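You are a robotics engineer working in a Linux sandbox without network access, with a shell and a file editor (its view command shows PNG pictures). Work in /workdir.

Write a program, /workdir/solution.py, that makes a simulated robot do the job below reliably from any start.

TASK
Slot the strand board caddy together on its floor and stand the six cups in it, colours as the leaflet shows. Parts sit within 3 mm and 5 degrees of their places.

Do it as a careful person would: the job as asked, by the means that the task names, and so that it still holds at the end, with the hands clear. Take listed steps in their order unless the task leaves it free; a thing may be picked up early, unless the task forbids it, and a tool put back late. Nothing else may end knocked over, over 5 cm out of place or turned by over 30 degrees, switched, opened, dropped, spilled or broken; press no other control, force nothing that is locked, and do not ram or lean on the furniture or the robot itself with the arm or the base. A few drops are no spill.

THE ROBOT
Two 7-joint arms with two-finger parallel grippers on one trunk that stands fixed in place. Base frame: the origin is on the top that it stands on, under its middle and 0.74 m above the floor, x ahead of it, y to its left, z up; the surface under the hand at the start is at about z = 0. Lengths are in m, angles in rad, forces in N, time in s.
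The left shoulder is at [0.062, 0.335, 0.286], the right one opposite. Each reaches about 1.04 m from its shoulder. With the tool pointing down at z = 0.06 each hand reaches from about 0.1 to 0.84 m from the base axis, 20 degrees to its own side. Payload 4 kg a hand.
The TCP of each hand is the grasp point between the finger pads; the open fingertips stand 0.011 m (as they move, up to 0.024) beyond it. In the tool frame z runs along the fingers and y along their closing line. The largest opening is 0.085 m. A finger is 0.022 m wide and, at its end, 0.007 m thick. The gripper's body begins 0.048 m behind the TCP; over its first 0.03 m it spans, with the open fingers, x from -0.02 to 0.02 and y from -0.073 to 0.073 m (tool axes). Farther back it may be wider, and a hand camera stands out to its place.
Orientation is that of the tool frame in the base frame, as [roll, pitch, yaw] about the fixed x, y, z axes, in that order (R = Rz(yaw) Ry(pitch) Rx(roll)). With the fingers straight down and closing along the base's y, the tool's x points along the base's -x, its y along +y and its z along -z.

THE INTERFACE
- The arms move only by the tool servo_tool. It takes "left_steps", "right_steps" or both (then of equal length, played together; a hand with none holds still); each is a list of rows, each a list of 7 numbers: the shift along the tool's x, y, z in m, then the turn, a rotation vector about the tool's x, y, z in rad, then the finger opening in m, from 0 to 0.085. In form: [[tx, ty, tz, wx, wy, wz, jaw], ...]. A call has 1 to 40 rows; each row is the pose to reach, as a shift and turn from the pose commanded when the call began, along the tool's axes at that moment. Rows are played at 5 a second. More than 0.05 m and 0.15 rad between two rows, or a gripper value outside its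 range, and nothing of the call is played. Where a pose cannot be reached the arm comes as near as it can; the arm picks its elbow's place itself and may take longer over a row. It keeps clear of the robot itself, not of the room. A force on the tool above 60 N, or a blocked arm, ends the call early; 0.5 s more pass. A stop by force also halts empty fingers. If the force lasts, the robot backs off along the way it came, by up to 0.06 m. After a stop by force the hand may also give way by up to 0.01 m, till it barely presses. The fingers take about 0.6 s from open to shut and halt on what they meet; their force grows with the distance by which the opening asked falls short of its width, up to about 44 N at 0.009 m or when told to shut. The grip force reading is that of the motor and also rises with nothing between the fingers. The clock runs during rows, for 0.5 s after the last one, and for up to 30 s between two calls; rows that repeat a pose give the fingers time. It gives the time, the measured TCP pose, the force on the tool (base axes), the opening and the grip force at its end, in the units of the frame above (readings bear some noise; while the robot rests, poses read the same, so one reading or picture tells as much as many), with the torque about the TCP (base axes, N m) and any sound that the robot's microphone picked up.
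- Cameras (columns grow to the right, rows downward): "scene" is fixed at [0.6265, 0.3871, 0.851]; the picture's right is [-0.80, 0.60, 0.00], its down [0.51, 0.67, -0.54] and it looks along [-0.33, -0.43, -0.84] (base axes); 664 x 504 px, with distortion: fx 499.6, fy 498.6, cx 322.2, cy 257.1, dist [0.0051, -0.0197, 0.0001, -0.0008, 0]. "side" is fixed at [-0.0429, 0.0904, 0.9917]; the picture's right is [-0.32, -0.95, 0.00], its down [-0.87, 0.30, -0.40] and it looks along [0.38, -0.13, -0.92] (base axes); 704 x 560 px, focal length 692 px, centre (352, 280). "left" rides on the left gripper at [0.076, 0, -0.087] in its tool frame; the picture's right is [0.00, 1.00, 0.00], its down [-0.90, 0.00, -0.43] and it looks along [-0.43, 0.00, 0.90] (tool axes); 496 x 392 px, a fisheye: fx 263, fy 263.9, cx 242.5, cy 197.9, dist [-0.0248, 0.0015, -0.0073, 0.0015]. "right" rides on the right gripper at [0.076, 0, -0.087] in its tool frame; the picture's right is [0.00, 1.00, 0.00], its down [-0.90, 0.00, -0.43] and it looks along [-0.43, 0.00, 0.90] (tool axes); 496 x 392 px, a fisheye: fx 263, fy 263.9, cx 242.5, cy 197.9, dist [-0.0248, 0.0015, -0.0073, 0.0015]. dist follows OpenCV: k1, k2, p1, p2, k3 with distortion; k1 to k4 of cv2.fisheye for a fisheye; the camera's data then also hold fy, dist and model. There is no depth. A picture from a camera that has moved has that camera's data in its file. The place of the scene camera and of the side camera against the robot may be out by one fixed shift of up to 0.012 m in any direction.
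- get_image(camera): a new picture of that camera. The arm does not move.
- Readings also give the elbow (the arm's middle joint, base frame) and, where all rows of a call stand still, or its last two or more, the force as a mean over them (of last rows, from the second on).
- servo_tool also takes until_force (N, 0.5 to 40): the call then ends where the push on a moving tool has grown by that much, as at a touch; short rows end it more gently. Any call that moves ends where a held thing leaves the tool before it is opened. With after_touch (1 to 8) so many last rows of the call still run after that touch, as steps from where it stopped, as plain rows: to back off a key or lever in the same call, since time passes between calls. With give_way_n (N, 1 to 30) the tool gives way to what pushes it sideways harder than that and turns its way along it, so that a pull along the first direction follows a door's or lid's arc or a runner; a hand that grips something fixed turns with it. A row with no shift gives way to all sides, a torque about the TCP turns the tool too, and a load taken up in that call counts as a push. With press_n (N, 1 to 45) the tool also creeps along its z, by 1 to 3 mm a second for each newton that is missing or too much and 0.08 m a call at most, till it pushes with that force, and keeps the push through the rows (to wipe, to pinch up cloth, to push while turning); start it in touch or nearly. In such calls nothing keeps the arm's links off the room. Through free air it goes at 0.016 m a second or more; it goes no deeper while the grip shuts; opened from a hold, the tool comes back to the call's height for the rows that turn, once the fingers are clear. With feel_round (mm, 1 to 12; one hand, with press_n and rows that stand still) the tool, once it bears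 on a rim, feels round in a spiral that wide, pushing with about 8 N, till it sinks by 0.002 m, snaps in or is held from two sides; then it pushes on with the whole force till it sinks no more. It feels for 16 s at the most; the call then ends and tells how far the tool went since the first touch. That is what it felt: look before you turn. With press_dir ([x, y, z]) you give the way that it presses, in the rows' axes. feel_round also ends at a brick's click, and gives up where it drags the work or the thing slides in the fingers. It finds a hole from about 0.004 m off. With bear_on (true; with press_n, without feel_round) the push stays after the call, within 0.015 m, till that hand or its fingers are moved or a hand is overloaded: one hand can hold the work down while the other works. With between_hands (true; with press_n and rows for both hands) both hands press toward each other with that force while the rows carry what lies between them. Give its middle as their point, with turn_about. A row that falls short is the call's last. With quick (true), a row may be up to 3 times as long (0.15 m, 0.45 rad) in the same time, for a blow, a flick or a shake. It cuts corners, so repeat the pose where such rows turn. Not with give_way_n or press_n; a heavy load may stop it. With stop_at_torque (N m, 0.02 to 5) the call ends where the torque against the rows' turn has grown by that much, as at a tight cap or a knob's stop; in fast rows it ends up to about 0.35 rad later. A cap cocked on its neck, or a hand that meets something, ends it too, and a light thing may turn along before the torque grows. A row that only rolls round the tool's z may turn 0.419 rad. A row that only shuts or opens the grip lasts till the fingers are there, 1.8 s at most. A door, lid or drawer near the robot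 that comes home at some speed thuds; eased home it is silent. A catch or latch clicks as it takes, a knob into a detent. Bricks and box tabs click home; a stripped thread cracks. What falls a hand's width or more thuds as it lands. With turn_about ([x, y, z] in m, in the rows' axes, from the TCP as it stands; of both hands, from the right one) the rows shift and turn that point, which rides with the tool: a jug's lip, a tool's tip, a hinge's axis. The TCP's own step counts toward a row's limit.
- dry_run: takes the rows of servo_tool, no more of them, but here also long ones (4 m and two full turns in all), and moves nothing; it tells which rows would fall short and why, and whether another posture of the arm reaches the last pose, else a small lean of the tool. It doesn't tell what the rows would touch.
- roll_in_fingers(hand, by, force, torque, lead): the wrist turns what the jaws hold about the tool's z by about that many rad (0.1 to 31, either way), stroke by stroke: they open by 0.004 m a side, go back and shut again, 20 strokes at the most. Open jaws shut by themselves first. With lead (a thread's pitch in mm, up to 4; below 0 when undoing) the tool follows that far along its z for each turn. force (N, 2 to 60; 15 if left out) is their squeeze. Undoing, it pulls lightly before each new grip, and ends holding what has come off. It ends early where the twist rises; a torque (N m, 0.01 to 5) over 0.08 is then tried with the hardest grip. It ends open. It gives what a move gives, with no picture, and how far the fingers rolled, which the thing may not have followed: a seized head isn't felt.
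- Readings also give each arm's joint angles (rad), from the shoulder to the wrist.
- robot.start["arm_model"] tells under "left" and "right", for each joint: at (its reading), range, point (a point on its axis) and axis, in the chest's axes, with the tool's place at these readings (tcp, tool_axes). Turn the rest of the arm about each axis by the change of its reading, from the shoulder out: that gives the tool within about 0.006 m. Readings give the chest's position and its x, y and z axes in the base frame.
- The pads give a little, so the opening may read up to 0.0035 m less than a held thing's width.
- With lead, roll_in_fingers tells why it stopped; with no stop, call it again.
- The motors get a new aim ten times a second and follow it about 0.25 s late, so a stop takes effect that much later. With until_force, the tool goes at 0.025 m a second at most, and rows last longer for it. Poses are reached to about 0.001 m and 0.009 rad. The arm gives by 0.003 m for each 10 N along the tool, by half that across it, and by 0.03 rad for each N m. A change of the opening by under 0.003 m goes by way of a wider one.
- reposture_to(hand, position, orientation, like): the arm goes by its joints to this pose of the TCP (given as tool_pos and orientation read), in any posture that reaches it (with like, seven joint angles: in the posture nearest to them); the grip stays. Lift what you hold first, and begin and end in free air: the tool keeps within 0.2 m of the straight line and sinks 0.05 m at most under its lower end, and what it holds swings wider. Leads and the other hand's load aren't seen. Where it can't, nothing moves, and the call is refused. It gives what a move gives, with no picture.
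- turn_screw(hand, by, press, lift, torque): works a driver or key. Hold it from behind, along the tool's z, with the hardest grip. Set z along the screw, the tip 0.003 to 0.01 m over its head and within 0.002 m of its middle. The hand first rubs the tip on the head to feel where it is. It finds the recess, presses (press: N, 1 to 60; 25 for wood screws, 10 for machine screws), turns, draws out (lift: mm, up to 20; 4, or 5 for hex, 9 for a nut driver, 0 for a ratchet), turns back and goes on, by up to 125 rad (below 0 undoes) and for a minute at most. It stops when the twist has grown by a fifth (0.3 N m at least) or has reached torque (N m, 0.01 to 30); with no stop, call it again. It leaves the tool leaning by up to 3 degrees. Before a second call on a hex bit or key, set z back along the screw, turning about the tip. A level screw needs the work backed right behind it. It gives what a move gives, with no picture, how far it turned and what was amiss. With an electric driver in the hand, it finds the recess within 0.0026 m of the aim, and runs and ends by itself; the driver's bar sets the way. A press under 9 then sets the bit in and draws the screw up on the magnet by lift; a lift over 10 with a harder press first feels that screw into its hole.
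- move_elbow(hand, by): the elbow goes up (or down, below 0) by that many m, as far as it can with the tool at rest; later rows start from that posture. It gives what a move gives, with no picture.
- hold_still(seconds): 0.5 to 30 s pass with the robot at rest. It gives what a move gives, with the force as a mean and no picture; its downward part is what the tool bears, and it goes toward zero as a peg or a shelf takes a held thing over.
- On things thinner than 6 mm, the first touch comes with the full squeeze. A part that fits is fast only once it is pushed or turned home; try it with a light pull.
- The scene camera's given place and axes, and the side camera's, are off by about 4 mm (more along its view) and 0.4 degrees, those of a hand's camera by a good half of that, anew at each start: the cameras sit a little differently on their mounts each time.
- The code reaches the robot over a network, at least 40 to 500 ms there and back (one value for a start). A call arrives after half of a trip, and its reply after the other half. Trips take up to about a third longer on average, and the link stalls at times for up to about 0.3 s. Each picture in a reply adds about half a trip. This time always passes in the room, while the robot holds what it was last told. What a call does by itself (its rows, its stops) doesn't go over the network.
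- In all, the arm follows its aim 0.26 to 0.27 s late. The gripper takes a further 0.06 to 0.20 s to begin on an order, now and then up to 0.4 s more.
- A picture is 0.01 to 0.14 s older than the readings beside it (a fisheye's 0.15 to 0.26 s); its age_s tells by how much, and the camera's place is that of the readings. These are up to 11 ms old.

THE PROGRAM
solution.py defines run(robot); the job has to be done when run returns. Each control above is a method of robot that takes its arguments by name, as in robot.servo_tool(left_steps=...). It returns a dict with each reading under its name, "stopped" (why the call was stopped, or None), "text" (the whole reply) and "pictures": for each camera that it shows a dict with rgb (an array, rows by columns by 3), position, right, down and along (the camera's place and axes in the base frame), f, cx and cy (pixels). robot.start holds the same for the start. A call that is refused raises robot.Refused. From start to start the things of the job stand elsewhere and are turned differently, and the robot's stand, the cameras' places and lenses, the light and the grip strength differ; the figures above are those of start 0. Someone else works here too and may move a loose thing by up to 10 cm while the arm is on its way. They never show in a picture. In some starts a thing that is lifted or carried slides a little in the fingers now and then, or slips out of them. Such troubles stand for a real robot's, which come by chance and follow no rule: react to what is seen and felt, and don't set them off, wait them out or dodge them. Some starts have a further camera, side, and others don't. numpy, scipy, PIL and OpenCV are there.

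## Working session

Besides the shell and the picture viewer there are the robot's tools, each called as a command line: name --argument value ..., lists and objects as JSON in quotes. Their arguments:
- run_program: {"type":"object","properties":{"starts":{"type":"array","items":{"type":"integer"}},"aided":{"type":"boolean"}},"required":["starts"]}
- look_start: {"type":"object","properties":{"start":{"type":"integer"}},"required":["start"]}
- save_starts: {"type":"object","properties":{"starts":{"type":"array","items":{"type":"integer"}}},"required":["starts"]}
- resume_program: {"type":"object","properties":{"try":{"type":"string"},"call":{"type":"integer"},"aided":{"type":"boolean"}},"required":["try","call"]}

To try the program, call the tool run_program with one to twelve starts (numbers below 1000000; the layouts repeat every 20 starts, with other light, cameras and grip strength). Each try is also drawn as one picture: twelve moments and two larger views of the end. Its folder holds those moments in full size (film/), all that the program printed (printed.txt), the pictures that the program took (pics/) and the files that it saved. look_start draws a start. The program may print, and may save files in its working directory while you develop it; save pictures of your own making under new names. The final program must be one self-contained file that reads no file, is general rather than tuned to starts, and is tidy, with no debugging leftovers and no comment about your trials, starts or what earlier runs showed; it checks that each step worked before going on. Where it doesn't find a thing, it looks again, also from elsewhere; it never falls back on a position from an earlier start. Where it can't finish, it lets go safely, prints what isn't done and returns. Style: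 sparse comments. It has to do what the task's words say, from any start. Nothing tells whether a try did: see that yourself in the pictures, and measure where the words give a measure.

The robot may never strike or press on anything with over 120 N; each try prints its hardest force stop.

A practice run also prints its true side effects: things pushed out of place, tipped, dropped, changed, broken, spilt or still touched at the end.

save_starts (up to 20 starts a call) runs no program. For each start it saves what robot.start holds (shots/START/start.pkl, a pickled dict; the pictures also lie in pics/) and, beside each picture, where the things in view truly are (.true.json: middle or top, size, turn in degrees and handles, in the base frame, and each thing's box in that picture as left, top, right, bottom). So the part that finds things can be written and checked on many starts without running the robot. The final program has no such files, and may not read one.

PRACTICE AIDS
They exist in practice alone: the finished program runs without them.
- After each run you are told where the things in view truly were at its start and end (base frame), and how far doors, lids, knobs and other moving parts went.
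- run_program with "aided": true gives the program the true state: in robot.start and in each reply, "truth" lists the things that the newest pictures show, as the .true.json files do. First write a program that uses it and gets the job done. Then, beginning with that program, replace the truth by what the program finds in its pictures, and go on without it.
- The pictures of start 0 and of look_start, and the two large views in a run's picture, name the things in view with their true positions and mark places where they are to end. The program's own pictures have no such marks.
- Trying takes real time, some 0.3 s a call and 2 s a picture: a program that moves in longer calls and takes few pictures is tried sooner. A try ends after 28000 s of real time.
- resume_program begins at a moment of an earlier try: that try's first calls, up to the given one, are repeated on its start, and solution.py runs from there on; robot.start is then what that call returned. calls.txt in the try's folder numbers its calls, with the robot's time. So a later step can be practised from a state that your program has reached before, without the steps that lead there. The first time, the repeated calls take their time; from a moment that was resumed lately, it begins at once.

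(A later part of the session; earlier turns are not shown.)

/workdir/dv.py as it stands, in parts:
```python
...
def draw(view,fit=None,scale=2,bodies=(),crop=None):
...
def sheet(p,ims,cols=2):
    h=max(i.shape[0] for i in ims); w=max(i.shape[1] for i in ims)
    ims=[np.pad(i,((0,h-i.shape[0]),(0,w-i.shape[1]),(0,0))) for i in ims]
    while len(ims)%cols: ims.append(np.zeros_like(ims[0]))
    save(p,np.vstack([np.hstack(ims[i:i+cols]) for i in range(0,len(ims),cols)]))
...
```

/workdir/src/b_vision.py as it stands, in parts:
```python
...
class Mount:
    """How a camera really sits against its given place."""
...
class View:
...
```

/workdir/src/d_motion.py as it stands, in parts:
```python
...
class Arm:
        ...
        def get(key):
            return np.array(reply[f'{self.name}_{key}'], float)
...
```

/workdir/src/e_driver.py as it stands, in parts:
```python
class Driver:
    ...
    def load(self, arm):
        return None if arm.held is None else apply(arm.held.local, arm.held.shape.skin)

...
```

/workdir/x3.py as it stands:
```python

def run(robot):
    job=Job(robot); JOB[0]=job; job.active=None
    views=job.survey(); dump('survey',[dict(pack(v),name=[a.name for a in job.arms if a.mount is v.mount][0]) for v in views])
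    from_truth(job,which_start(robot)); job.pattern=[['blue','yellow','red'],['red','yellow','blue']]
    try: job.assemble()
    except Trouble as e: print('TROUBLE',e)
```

```bash
cd /workdir && cat >> dv.py <<'EOF'
def loadview(p):
    d=pickle.load(open(p,'rb')); m=Mount(); m.local=d['mount']; v=View(d['pic'],m,d['hand'],d['jaw']); v.things=d.get('things'); return v
def rv(run,i): return loadview(glob.glob('/workdir/runs/%s*/view%03d.pkl'%(run,i))[0])
EOF
cat > t13.py <<'EOF'
from dv import *
ims=[]
for run,ids in (('009_start7',(7,8,9,10,15)),('009_start15',(7,8,9,10))):
    for i in ids:
        v=rv(run,i); im=draw(v,None,3,crop=(205,0,275,392)); ims.append(np.clip(255*(im/255.)**0.7,0,255))
sheet('v/a.png',ims,9)
EOF
python t13.py; grep -v "^left\|^right\|elbow\|got\|snap" runs/009_start15/log.txt | cut -c1-150 | tail -28
```

```text
101   above err [ -0.7  -0.4 -15.4  -3.6   0.   -3. ] aim [ -0.   0. -15.] F [ 0.5 -0.2  0.5] M [0.04 0.03 0.  ] op 8.9 
103   in err [ -0.2  -1.  -12.2  -1.6   5.   -3. ] aim [ -0.    0.  -12.3] F [0.3 0.1 0.1] M [0.   0.18 0.01] op 8.9 stopped in row 6 (left hand): the
104 look#11 left
       floor [-0.  -0.1  0.   0.   0.   0.8] sd [0.12 0.11 0.   0.   0.   1.45] ag 0.87 180
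106   above err [ -0.4  -1.2 -14.3  -4.6  -4.   -2.2] aim [  0.   -1.3 -15.2] F [0.7 1.2 0.7] M [-0.04 -0.01  0.02] op 8.9 
108   in err [ -0.1  -1.4 -12.4  -3.6   0.   -2.1] aim [  0.   -1.3 -12.4] F [-0.3  0.6 -0.3] M [-0.01  0.09  0.01] op 8.9 stopped in row 5 (left hand
110 look#12 left
       floor [ 0.2  0.7  0.   0.   0.  -0.2] sd [0.12 0.1  0.   0.   0.   1.35] ag 0.92 190
112   above err [ -0.5   0.4 -14.9   0.4  -2.   -1.3] aim [  0.    1.3 -15.4] F [-0.8 -1.2  0. ] M [ 0.1 -0.  -0. ] op 8.9 
114   in err [ -0.    1.4 -12.   -3.6   0.   -1.3] aim [  0.    1.3 -12. ] F [ 0.2 -0.4 -0.9] M [0.   0.01 0.01] op 8.9 stopped in row 5 (left hand): 
116 look#13 left
       floor [-0.3 -2.2  0.   0.   0.   1.1] sd [0.09 0.08 0.   0.   0.   1.05] ag 1.00 210
118   above err [  0.8  -0.5 -15.4  -1.6  -5.   -7.2] aim [  1.5  -0.  -15. ] F [-0.8 -0.9  0.6] M [ 0.02 -0.07  0.01] op 8.9 
119   in err [  0.8  -0.2 -12.   -1.6   1.  -13.2] aim [  1.5  -0.  -12. ] F [-0.6 -0.1 -0.6] M [ 0.02 -0.09  0.14] op 9.4 stopped in row 6 (left hand
121 look#14 left
       floor [ 1.8 -0.2  0.   0.   0.   6.4] sd [0.08 0.08 0.   0.   0.   0.99] ag 1.00 206
123   above err [ -1.8  -1.3 -15.2  -1.6  -0.    7.2] aim [ -1.5   0.  -15. ] F [ 1.1  0.2 -0.3] M [ 0.02  0.06 -0.08] op 8.9 
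125   in err [ -2.1  -0.9 -12.   -1.6  -0.    7.2] aim [ -1.5   0.  -12. ] F [-0.5 -0.5 -0.2] M [ 0.02  0.12 -0.04] op 8.9 stopped in row 5 (left hand
127 look#15 left
       floor [-2.2 -0.6  0.   0.   0.  -8.2] sd [0.12 0.11 0.   0.   0.   1.39] ag 0.91 193
129   above err [  1.8  -2.  -15.3  -3.6  -6.    0.9] aim [  2.   -2.5 -15. ] F [-1.7  0.1 -0.5] M [-0.05 -0.05  0.04] op 8.9 
131   in err [  1.7  -3.2 -12.   -1.6  -2.    1. ] aim [  2.   -2.5 -12. ] F [-0.7  0.  -0.3] M [ 0.02 -0.03 -0.01] op 8.9 stopped in row 6 (left hand
133 look#16 left
       floor [ 1.9  2.   0.   0.   0.  -2.4] sd [0.12 0.11 0.   0.   0.   1.45] ag 0.90 188
135   above err [ -2.1   2.5 -15.6   0.6  -4.   -3.4] aim [ -2.    2.5 -15. ] F [-0.5  0.   0.2] M [ 0.07  0.01 -0.04] op 8.9 
136   in err [ -2.4   2.6 -11.9  -1.6  -2.   -1.4] aim [ -2.    2.5 -11.9] F [ 0.3 -0.5  1.2] M [-0.01  0.02  0.  ] op 8.9 stopped in row 5 (left hand
138 look#17 left
       floor [-1.8 -3.1  0.   0.   0.   2.7] sd [0.1  0.1  0.   0.   0.   1.19] ag 0.96 201
```

View /workdir/v/a.png

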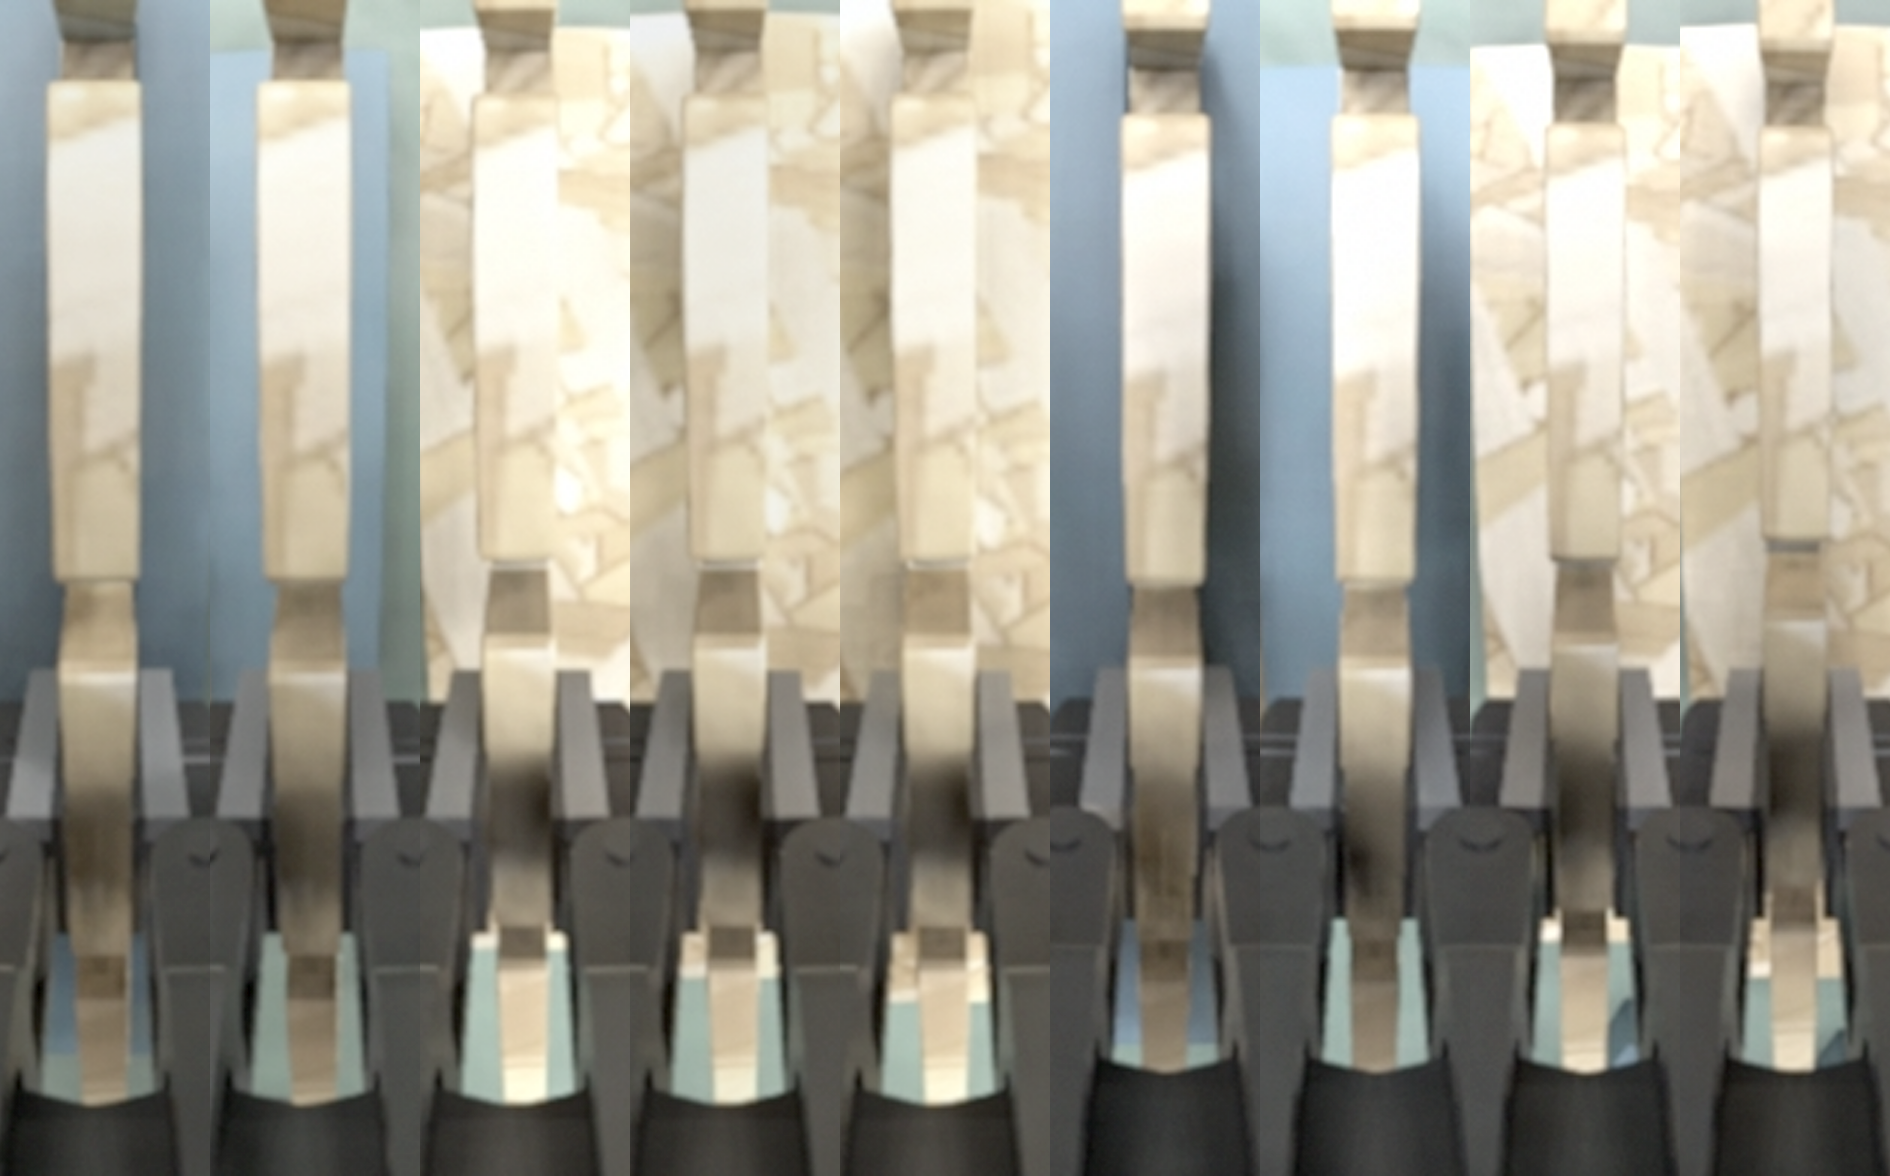

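```bash
cd /workdir; ls; cat build.sh; wc -l src/*.py dev_tail.py x3.py
```

```text
base.py
build.sh
ck
dev_tail.py
dv.py
o1.txt
o2.txt
pics
runs
shots
show_truth.py
solution.py
src
start0
t1.py
t10.py
t11.py
t12.py
t13.py
t2.py
t3.py
t4.py
t5.py
t6.py
t7.py
t8.py
t9.py
v
vis.py
x1.py
x2.py
x3.py
#!/bin/bash
cd /workdir; cat src/*.py > solution.py; for f in "$@"; do cat $f >> solution.py; done
  283 src/a_geom.py
  220 src/b_vision.py
  214 src/d_motion.py
  122 src/e_driver.py
  254 src/f_job.py
   89 dev_tail.py
    7 x3.py
 1189 total
```

```bash
cd /workdir; cat src/a_geom.py src/b_vision.py
```

```text
"""Slot the strand board caddy together and stand the six cups in it."""
import itertools

import cv2
import numpy as np
from scipy.spatial import ConvexHull
from scipy.spatial.transform import Rotation

# The kit, in metres.
PITCH, THICK, WALL = 0.063, 0.009, 0.044
FLOOR_TOP, RACK_TOP, RACK_FOOT, RACK_PITCH = 0.012, 0.022, 0.006, 0.036
TAB, CUP_HALF, CUP_TOP, CUP_TAPER = 0.011, 0.0253, 0.062, 0.905
RACK_ORDER = ('side', 'cross', 'cross', 'side', 'cross', 'cross', 'handle')
COLOURS = ('red', 'yellow', 'blue')


class Trouble(Exception):
    """A step did not work out."""


# ---------------------------------------------------------------- frames

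def frame(p=(0, 0, 0), turn=(0, 0, 0)):
    T = np.eye(4)
    T[:3, :3] = Rotation.from_rotvec(turn).as_matrix()
    T[:3, 3] = p
    return T


def flat(x, y, yaw, z=0.0):
    return frame((x, y, z), (0, 0, yaw))


def shift(x=0.0, y=0.0, z=0.0):
    return frame((x, y, z))


def inv(T):
    out = np.eye(4)
    out[:3, :3] = T[:3, :3].T
    out[:3, 3] = -T[:3, :3].T @ T[:3, 3]
    return out


def apply(T, points):
    return np.asarray(points) @ T[:3, :3].T + T[:3, 3]


def twist(T):
    return np.r_[T[:3, 3], Rotation.from_matrix(T[:3, :3]).as_rotvec()]


def apart(A, B):
    d = twist(inv(A) @ B)
    return np.linalg.norm(d[:3]), np.linalg.norm(d[3:])


def heading(T):
    return np.arctan2(T[1, 0], T[0, 0])


def wrap(angle):
    return (angle + np.pi) % (2 * np.pi) - np.pi


def unit(v):
    return v / (np.linalg.norm(v, axis=-1, keepdims=True) + 1e-12)


DOWN = frame(turn=(np.pi, 0, 0))
HALF_TURN = flat(0, 0, np.pi)


def pointing_down(p, yaw, pitch=0.0):
    return flat(p[0], p[1], yaw, p[2]) @ DOWN @ frame(turn=(0, pitch, 0))


# ---------------------------------------------------------------- shapes

def box(x0, x1, y0, y1, z0, z1):
    return np.array(list(itertools.product((x0, x1), (y0, y1), (z0, z1))), float)


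def prism(outline, half):
    return np.array([(x, y, z) for x, z in outline for y in (-half, half)], float)


def half_spaces(solids):
    out = []
    for corners in solids:
        planes = np.unique(ConvexHull(corners).equations.round(7), axis=0)
        out.append(planes[np.arange(8) % len(planes)])
    return np.array(out)


def rim_points(solids, step):
    """Points along the edges of convex solids, and across their faces."""
    out = []
    for corners in solids:
        hull = ConvexHull(corners)
        pairs = {tuple(sorted(p)) for s in hull.simplices for p in itertools.combinations(s, 2)}
        for i, j in pairs:
            n = int(np.linalg.norm(corners[i] - corners[j]) / step) + 2
            out.append(np.linspace(corners[i], corners[j], n))
    points = np.vstack(out)
    return points[np.unique((points / (0.5 * step)).round(), axis=0, return_index=True)[1]]


def rounded(corners):
    """Outline through (x, z, radius) corners."""
    out = []
    for i, (x, z, r) in enumerate(corners):
        c = np.array([x, z])
        a = c + r * unit(np.array(corners[i - 1][:2]) - c)
        b = c + r * unit(np.array(corners[(i + 1) % len(corners)][:2]) - c)
        out += [(1 - t) ** 2 * a + 2 * t * (1 - t) * c + t * t * b for t in (0, .33, .67, 1)] if r else [c]
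    return np.array(out)


def mirrored(half):
    return half + [(-x, z, r) for x, z, r in half[::-1]]


def ring_edges(lower, upper, hole=False):
    """Edges (start, end, normal, normal) of the solid between two like outlines."""
    axis = unit(np.mean(upper - lower, axis=0))
    step = np.roll(lower, -1, axis=0) - lower
    turn = np.sign(np.cross(lower, step).sum(axis=0) @ axis) * (-1 if hole else 1)
    sides = turn * unit(np.cross(step, upper - lower))
    edges = []
    for i in range(len(lower)):
        j = (i + 1) % len(lower)
        if np.linalg.norm(step[i]) > 0.004:
            edges += [(lower[i], lower[j], -axis, sides[i]), (upper[i], upper[j], axis, sides[i])]
        if turn * np.cross(step[i - 1], step[i]) @ axis > 0:
            edges.append((lower[i], upper[i], sides[i - 1], sides[i]))
    return edges


def level_ring(outline, z0, z1, hole=False, taper=1.0):
    return ring_edges(np.array([(x * taper, y * taper, z0) for x, y in outline]),
                      np.array([(x, y, z1) for x, y in outline]), hole)


def rectangle(x, y, hx, hy, r=0.0):
    return rounded([(x - hx, y - hy, r), (x + hx, y - hy, r), (x + hx, y + hy, r), (x - hx, y + hy, r)])


class Shape:
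    def __init__(self, solids, edges=(), step=0.003):
        self.corners = np.vstack(solids)
        self.planes = half_spaces(solids)
        self.skin = rim_points(solids, 0.008) if edges else None
        samples = []
        for a, b, n1, n2 in edges:
            length = np.linalg.norm(b - a)
            spare = min(0.0015, 0.2 * length) / length
            for t in np.linspace(spare, 1 - spare, max(4, int(length / step))):
                samples.append((a + t * (b - a), unit(b - a), n1, n2))
        self.samples = np.array(samples)


def board_shape(half_outline, blocks, hole=None):
    """Blocks are convex outlines that fill the board's half; those off the middle are mirrored."""
    edges = []
    for outline, inner in ((rounded(mirrored(half_outline)), False), (hole, True)):
        if outline is not None:
            faces = prism(outline, THICK / 2)
            edges += ring_edges(faces[0::2], faces[1::2], inner)
    blocks = blocks + [[(-x, z) for x, z in b] for b in blocks if min(x for x, _ in b) > 0]
    return Shape([prism(b, THICK / 2) for b in blocks], edges)


def notch(x, mouth, foot, way):
    return [(x - way * 0.005, mouth, 0.0025), (x - way * 0.005, foot, 0),
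            (x + way * 0.005, foot, 0), (x + way * 0.005, mouth, 0.0025)]


def block(x0, x1, root, end, cut0=0.0, cut1=0.0):
    way = np.sign(end - root)
    return [(x0, root), (x0, end - way * cut0), (x0 + cut0, end), (x1 - cut1, end), (x1, end - way * cut1), (x1, root)]


def kit_shapes():
    mid, near, far, c = WALL / 2, PITCH / 2, 1.5 * PITCH, 0.002
    side = board_shape(
        [(0.048, 0, 0), (0.048, -TAB, c), (0.078, -TAB, c), (0.078, 0, 0), (0.113, 0, 0), (0.113, WALL, 0.005)]
        + notch(far, WALL, mid, -1) + notch(near, WALL, mid, -1),
        [block(-0.113, 0.113, 0, mid), block(0.048, 0.078, 0, -TAB), block(-0.0265, 0.0265, mid, WALL, c, c),
         block(0.0365, 0.0895, mid, WALL, c, c), block(0.0995, 0.113, mid, WALL, c, 0.004)])
    cross = board_shape(
        notch(PITCH, 0, mid, 1) + [(0.0815, 0, 0), (0.0815, WALL, 0.005), (0.005, WALL, 0.0025), (0.005, mid, 0)],
        [block(0.005, 0.0815, mid, WALL, c, 0.004), block(-0.058, 0.058, mid, 0), block(0.068, 0.0815, mid, 0)])
    handle = board_shape(
        notch(near, 0, mid, 1) + notch(far, 0, mid, 1)
        + [(0.113, 0, 0), (0.113, WALL, 0.005), (0.0875, WALL, 0.005), (0.057, 0.12, 0.009)],
        [block(-0.113, 0.113, mid, WALL, 0.004, 0.004), block(-0.0265, 0.0265, mid, 0), block(0.0365, 0.0895, mid, 0),
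         block(0.0995, 0.113, mid, 0), [(-0.0875, WALL), (0.0875, WALL), (0.0755, 0.074), (-0.0755, 0.074)],
         [(0.041, 0.074), (0.0755, 0.074), (0.065, 0.1), (0.041, 0.1)],
         [(-0.065, 0.1), (0.065, 0.1), (0.06, 0.113), (0.05, 0.12), (-0.05, 0.12), (-0.06, 0.113)]],
        rectangle(0, 0.087, 0.041, 0.013, 0.01))
    edges = level_ring(rectangle(0, 0, 0.117, 0.085), -FLOOR_TOP, 0)
    for x, y in itertools.product((-PITCH, PITCH), repeat=2):
        edges += [e for e in level_ring(rectangle(x, y, 0.0153, 0.0047), -FLOOR_TOP, 0, True) if e[2][2] > 0.9]
    floor = Shape([box(-0.117, 0.117, *y, -FLOOR_TOP, 0) for y in ((-0.085, -0.0677), (-0.0583, 0.0583), (0.0677, 0.085))]
                  + [box(*x, -0.07, 0.07, -FLOOR_TOP, 0) for x in ((-0.117, -0.0783), (-0.0477, 0.0477), (0.0783, 0.117))],
                  edges)
    rack = Shape([box(-0.122, 0.122, -0.126, 0.126, 0, RACK_TOP)], level_ring(rectangle(0, 0, 0.122, 0.126), 0, RACK_TOP))
    h = CUP_HALF
    solid = box(-h, h, -h, h, 0, CUP_TOP)
    solid[::2, :2] *= CUP_TAPER
    cup = Shape([solid], level_ring(rectangle(0, 0, h, h, 0.003), 0, CUP_TOP, taper=CUP_TAPER), 0.002)
    leaflet = Shape([np.array([(x, y, z) for x in (-0.21, 0.21) for y, z in ((0, 0), (0.193, 0.265), (0.193, 0))])])
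    foot = Shape([box(-0.11, 0.071, -0.027, 0.027, 0.083, 0.11), box(-0.048, 0.048, -0.046, 0.046, 0, 0.083)])
    return dict(side=side, cross=cross, handle=handle, floor=floor, rack=rack, cup=cup, leaflet=leaflet, foot=foot)


SHAPES = kit_shapes()


class Body:
    """A thing of the kit. With a parent, its pose is given in the parent's frame."""

    def __init__(self, kind, pose, parent=None, colour='wood'):
        self.kind, self.shape, self.colour = kind, SHAPES[kind], colour
        self.local, self.parent = pose, parent

    @property
    def pose(self):
        return self.local if self.parent is None else self.parent.pose @ self.local

    def put(self, pose, parent=None):
        self.parent = parent
        self.local = pose if parent is None else inv(parent.pose) @ pose

    def __str__(self):
        return f'{self.colour} cup' if self.kind == 'cup' else self.kind + ' board' * (self.kind in RACK_ORDER)


def placed_planes(planes, T):
    normals = planes[..., :3] @ T[:3, :3].T
    return np.concatenate([normals, (planes[..., 3] - normals @ T[:3, 3])[..., None]], axis=-1)


def rack_slot(index, kind):
    return shift(0, (index - 3) * RACK_PITCH, RACK_FOOT + TAB * (kind == 'side'))


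# ---------------------------------------------------------------- gripper

CAMERA_AT = np.array([0.076, 0, -0.087])
CAMERA_LEAN = 0.445


def tip_reach(jaw):
    return np.interp(jaw, (0, 0.02, 0.054, 0.085), (0.0245, 0.024, 0.0195, 0.011))


def gripper_solids(jaw):
    h, tip = jaw / 2, tip_reach(jaw)
    wide, rear = np.interp(jaw, (0, 0.02, 0.054, 0.085), (0.063, 0.065, 0.067, 0.066)), -0.066 - 0.2 * jaw
    solids = [box(-0.02, 0.02, -0.042, 0.042, -0.097, -0.048), box(-0.038, 0.038, -0.038, 0.038, -0.145, -0.097),
              box(-0.058, -0.03, -0.024, 0.024, -0.118, -0.077), box(0.038, 0.094, -0.016, 0.016, -0.115, -0.073),
              box(0.03, 0.092, -0.046, 0.046, -0.168, -0.138)]
    for s in (-1, 1):
        knuckle = [(h + 0.002, tip - 0.037), (h + 0.015, tip - 0.037), (h + 0.03, tip - 0.045),
                   (wide, rear), (0.04, -0.09), (0.012, -0.06)]
        solids += [box(-0.011, 0.011, s * h, s * (h + 0.007), tip - 0.038, tip),
                   box(-0.011, 0.011, s * (h + 0.007), s * (h + 0.0135), tip - 0.038, tip - 0.007),
                   np.array([(x, s * y, z) for y, z in knuckle for x in (-0.0195, 0.0195)])]
    return solids


_GRIPPERS = {}


def gripper(jaw):
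    """Half spaces and skin points of the gripper in the tool frame."""
    key = round(jaw / 0.002)
    if key not in _GRIPPERS:
        solids = gripper_solids(key * 0.002)
        _GRIPPERS[key] = half_spaces(solids), np.vstack([rim_points(solids[:5], 0.014), rim_points(solids[5:], 0.008)])
    return _GRIPPERS[key]


# ---------------------------------------------------------------- pictures

PLANAR = np.array([0.03, 0.03, 0, 0, 0, 0.3])
FIXED = np.zeros(6)
MOUNT_PLAY = np.array([0.003, 0.003, 0.003, 0.005, 0.005, 0.005])
CONTRAST = {'lit': (1, 0, 0), 'rack': (-0.5, -1.5, 2), 'wood': (2.2, -1.7, -0.5), 'red': (1, -1, 0),
            'yellow': (0.6, 0.4, -1.1), 'blue': (-1, -0.3, 1.2)}


class Mount:
    """How a camera really sits against its given place."""

    def __init__(self):
        self.local = np.eye(4)
        self.fitted = False


class View:
    def __init__(self, picture, mount, hand=None, jaw=0.085):
        self.data, self.mount, self.hand, self.jaw = picture, mount, hand, jaw
        self.rgb = np.ascontiguousarray(picture['rgb'][..., :3]).astype(np.float32)
        axes = np.array([picture[k] for k in ('right', 'down', 'along')], float).T
        self.given = frame(picture['position'], Rotation.from_matrix(axes).as_rotvec())
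        self.focal = np.array([picture['f'], picture.get('fy', picture['f'])], float)
        self.centre = np.array([picture['cx'], picture['cy']], float)
        self.dist = np.r_[picture.get('dist', []), np.zeros(5)]
        self.fisheye = picture.get('model') == 'fisheye'
        self.size = np.array(self.rgb.shape[1::-1])
        self._classes = None

    @property
    def pose(self):
        return self.given @ self.mount.local

    def lens(self, p):
        x, y, z, k = p[..., 0], p[..., 1], p[..., 2], self.dist
        if self.fisheye:
            r = np.hypot(x, y) + 1e-12
            t = np.minimum(np.arctan2(r, z), 1.45)
            s = t * t
            gain = t * (1 + s * (k[0] + s * (k[1] + s * (k[2] + s * k[3])))) / r
            u, v = x * gain, y * gain
        else:
            u, v = x / np.maximum(z, 1e-3), y / np.maximum(z, 1e-3)
            s = np.minimum(u * u + v * v, 1.0)
            gain = 1 + s * (k[0] + s * (k[1] + s * k[4]))
            u, v = (u * gain + 2 * k[2] * u * v + k[3] * (s + 2 * u * u),
                    v * gain + 2 * k[3] * u * v + k[2] * (s + 2 * v * v))
        return np.stack([u, v], axis=-1) * self.focal + self.centre

    def project(self, points):
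        return self.lens(apply(inv(self.pose), points))

    def on_plane(self, pixel, z):
        goal = (np.asarray(pixel, float) - self.centre) / self.focal
        ray = np.r_[goal, 1.0]
        for _ in range(30):
            ray[:2] += goal - (self.lens(ray) - self.centre) / self.focal
        T = self.pose
        ray = T[:3, :3] @ ray
        return T[:3, 3] + ray * (z - T[2, 3]) / min(ray[2], -0.05)

    def inside(self, uv, margin=3):
        ok = np.all((uv > margin) & (uv < self.size - 1 - margin), axis=-1)
        return ok & (np.linalg.norm(uv - self.centre, axis=-1) < 1.0 * self.focal[0] - margin) if self.fisheye else ok

    def sample(self, image, uv):
        grid = np.clip(uv.reshape(len(uv), -1, 2), -9, 9999).astype(np.float32)
        out = cv2.remap(image, grid[..., 0], grid[..., 1], cv2.INTER_LINEAR)
        return out.reshape(uv.shape[:-1] + image.shape[2:])

    def own_hand(self):
        if self.hand is None:
            return np.zeros((0, 8, 4))
        planes = np.delete(gripper(self.jaw)[0], 3, axis=0)
        return placed_planes(planes - [0, 0, 0, 0.0015], self.hand)


def first_hits(eye, points, planes):
    """For rays from the eye (0) through the points (1): where each first meets a solid, which, and on what face."""
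    if not len(planes) or not len(points):
        return np.full(len(points), np.inf), np.zeros(len(points), int), np.zeros((len(points), 3))
    rate = ((points - eye) @ planes[..., :3].reshape(-1, 3).T).reshape(len(points), -1, 8)
    rate[np.abs(rate) < 1e-12] = 1e-12
    t = -(planes[..., :3] @ eye + planes[..., 3]) / rate
    entries = np.where(rate < 0, t, -np.inf)
    enter, leave = entries.max(axis=2), np.where(rate > 0, t, np.inf).min(axis=2)
    enter = np.where((enter < leave) & (enter > 0), enter, np.inf)
    which, rows = enter.argmin(axis=1), np.arange(len(points))
    return enter[rows, which], which, planes[which, entries[rows, which].argmax(axis=1), :3]


def visible_edges(view, body, scene):
    """Edge samples of a body that the view should show: place, tangent, outward way, and which contrast."""
    T, eye = body.pose, view.pose[:3, 3]
    local = body.shape.samples
    point = apply(T, local[:, 0])
    n1, n2 = local[:, 2] @ T[:3, :3].T, local[:, 3] @ T[:3, :3].T
    sight = unit(eye - point)
    f1, f2 = (n1 * sight).sum(axis=1), (n2 * sight).sum(axis=1)
    crease = (f1 > 0) & (f2 > 0)
    first = np.where(crease, n1[:, 2] > n2[:, 2], f1 > 0)[:, None]
    seen, other = np.where(first, n1, n2), np.where(first, n2, n1)
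    lit = (seen[:, 2] > 0.8) & (body.colour == 'wood')
    keep = np.where(crease, lit & (other[:, 2] < 0.5), (f1 > 0) | (f2 > 0)) & view.inside(view.project(point), 5)
    local, point, seen, other, lit, crease, sight = (a[keep] for a in (local, point, seen, other, lit, crease, sight))
    tangent = local[:, 1] @ T[:3, :3].T
    out = unit(np.cross(tangent, sight))
    along_face = other - seen * (other * seen).sum(axis=1, keepdims=True)
    out *= np.where((out * along_face).sum(axis=1) > 0, 1, -1)[:, None]
    bodies = [body] + [b for b in scene if b is not body]
    planes = np.concatenate([placed_planes(b.shape.planes, b.pose) for b in bodies] + [view.own_hand()])
    colour = np.concatenate([[b.colour] * len(b.shape.planes) for b in bodies] + [['hand'] * len(view.own_hand())])
    span = np.linalg.norm(eye - point, axis=1)
    pixel = (span / view.focal[0])[:, None]
    front = 1 - 0.005 / span
    keep = first_hits(eye, point + 0.1 * pixel * out, planes)[0] > front
    t, which, face = first_hits(eye, point + np.maximum(2.5 * pixel, 0.0012) * out, planes)
    alike = np.isfinite(t) & (colour[which] == body.colour)
    keep &= ((t > front) | (crease & alike)) & (~alike | (lit & (face[:, 2] < 0.5)))
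    if body.colour == 'wood':
        keep &= ~(np.isfinite(t) & np.isin(colour[which], ('red', 'yellow', 'paper')))
    weights = np.where(lit[:, None], CONTRAST['lit'], CONTRAST[body.colour])
    return local[keep, 0], tangent[keep], out[keep], weights[keep]


def measure_edges(view, body, scene, reach):
    """Look across each expected edge for the real one, up to reach metres away."""
    local, tangent, out, weights = visible_edges(view, body, scene)
    if not len(local):
        return None
    point = apply(body.pose, local)
    uv = view.project(point)
    along = unit(view.project(point + 1e-4 * tangent) - uv)
    across = along[:, ::-1] * [1, -1]
    outward = ((view.project(point + 1e-4 * out) - uv) * across).sum(axis=1) / 1e-4
    across *= np.sign(outward)[:, None]
    span = np.clip(np.abs(outward) * reach, 2.0, 30.0)
    steps = np.arange(-int(span.max()) - 2, int(span.max()) + 2.1, 0.5)
    line = uv[:, None] + steps[:, None] * across[:, None]
    profile = sum(view.sample(view.rgb, line + k * along[:, None]) for k in (-1, 0, 1)) / 3
    profile = np.einsum('nsc,nc->ns', profile, weights)
    drop = (profile[:, :-4] + profile[:, 1:-3] - profile[:, 3:-1] - profile[:, 4:]) / 2
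    steps = steps[2:-2]
    drop *= view.inside(line[:, 2:-2])
    peak = (drop[:, 1:-1] >= drop[:, :-2]) & (drop[:, 1:-1] > drop[:, 2:])
    ratio = np.abs(steps[1:-1]) / span[:, None]
    score = np.where(peak & (ratio <= 1), drop[:, 1:-1] * (1 - 0.5 * ratio ** 2), 0)
    rows, best = np.arange(len(uv)), score.argmax(axis=1) + 1
    a, b, c = drop[rows, best - 1], drop[rows, best], drop[rows, best + 1]
    offset = steps[best] + 0.25 * np.clip((a - c) / np.minimum(a - 2 * b + c, -1e-6), -1, 1)
    weight = np.clip((score.max(axis=1) - 5) / 25, 0, 1)
    return local, uv + offset[:, None] * across, across, weight, span


def lineage(body):
    return [] if body is None else [body] + lineage(getattr(body, 'parent', None))


class Fit:
    """Moves things and camera mounts (free: thing -> play per axis) till their edges lie on those in the views."""

    def __init__(self, views, bodies, scene, free, reaches=(0.006, 0.003, 0.0012, 0.0008)):
        self.free = {thing: np.asarray(play, float) for thing, play in free.items()}
        self.origin = {thing: thing.local for thing in free}
        self.spread = {thing: play.copy() for thing, play in self.free.items()}
        self.found = []
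        for reach in reaches:
            found = [(v, b, measure_edges(v, b, scene, reach)) for v in views for b in bodies]
            self.found = [f for f in found if f[2] is not None]
            for softness in (0.6, 0.35, 0.2, 0.2):
                self.step(softness)

    def residual(self, view, body, edges):
        local, target, across = edges[:3]
        p = apply(inv(view.pose) @ body.pose, local)
        return p, ((view.lens(p) - target) * across).sum(axis=1)

    def step(self, softness):
        things = list(self.free)
        play = np.concatenate([self.free[t] for t in things] + [[0.5]])
        moved = np.concatenate([twist(inv(self.origin[t]) @ t.local) for t in things] + [[0]])
        use = play > 0
        stiff = 1 / np.where(use, play, 1) ** 2
        H, g = np.diag(stiff), stiff * moved
        for view, body, edges in self.found:
            p, r = self.residual(view, body, edges)
            uv = view.lens(p)
            slope = np.stack([((view.lens(p + 1e-5 * e) - uv) * edges[2]).sum(axis=1) / 1e-5 for e in np.eye(3)], axis=1)
            J = np.zeros((len(r), len(play)))
            J[:, -1] = 1
            for i, thing in enumerate(things):
                if thing is view.mount:
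                    J[:, 6 * i:6 * i + 6] = -np.c_[slope, np.cross(p, slope)]
                elif thing in lineage(body):
                    back = inv(thing.pose) @ view.pose
                    way = slope @ back[:3, :3].T
                    J[:, 6 * i:6 * i + 6] = np.c_[way, np.cross(apply(back, p), way)]
            w = edges[3] / (1 + (r / np.maximum(softness * edges[4], 0.5)) ** 2) ** 2 / 0.7 ** 2
            H += (J.T * w) @ J
            g += (J.T * w) @ r
        cover = np.linalg.inv(H[np.ix_(use, use)])
        change, spread = np.zeros(len(play)), np.zeros(len(play))
        change[use], spread[use] = -cover @ g[use], np.sqrt(np.diag(cover))
        for i, thing in enumerate(things):
            thing.local = thing.local @ frame(change[6 * i:6 * i + 3], change[6 * i + 3:6 * i + 6])
            self.spread[thing] = spread[6 * i:6 * i + 6]

    def agreement(self, body=None, view=None):
        """Share of the expected edge samples that lie on an edge in the picture, and how many do."""
        hits = [(np.abs(self.residual(v, b, e)[1]) < 1.0) & (e[3] > 0.15) for v, b, e in self.found
                if body in (None, b) and view in (None, v)]
        hits = np.concatenate(hits) if hits else np.zeros(1, bool)
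        return hits.mean(), int(hits.sum())

    def undo(self):
        for thing, local in self.origin.items():
            thing.local = local
```

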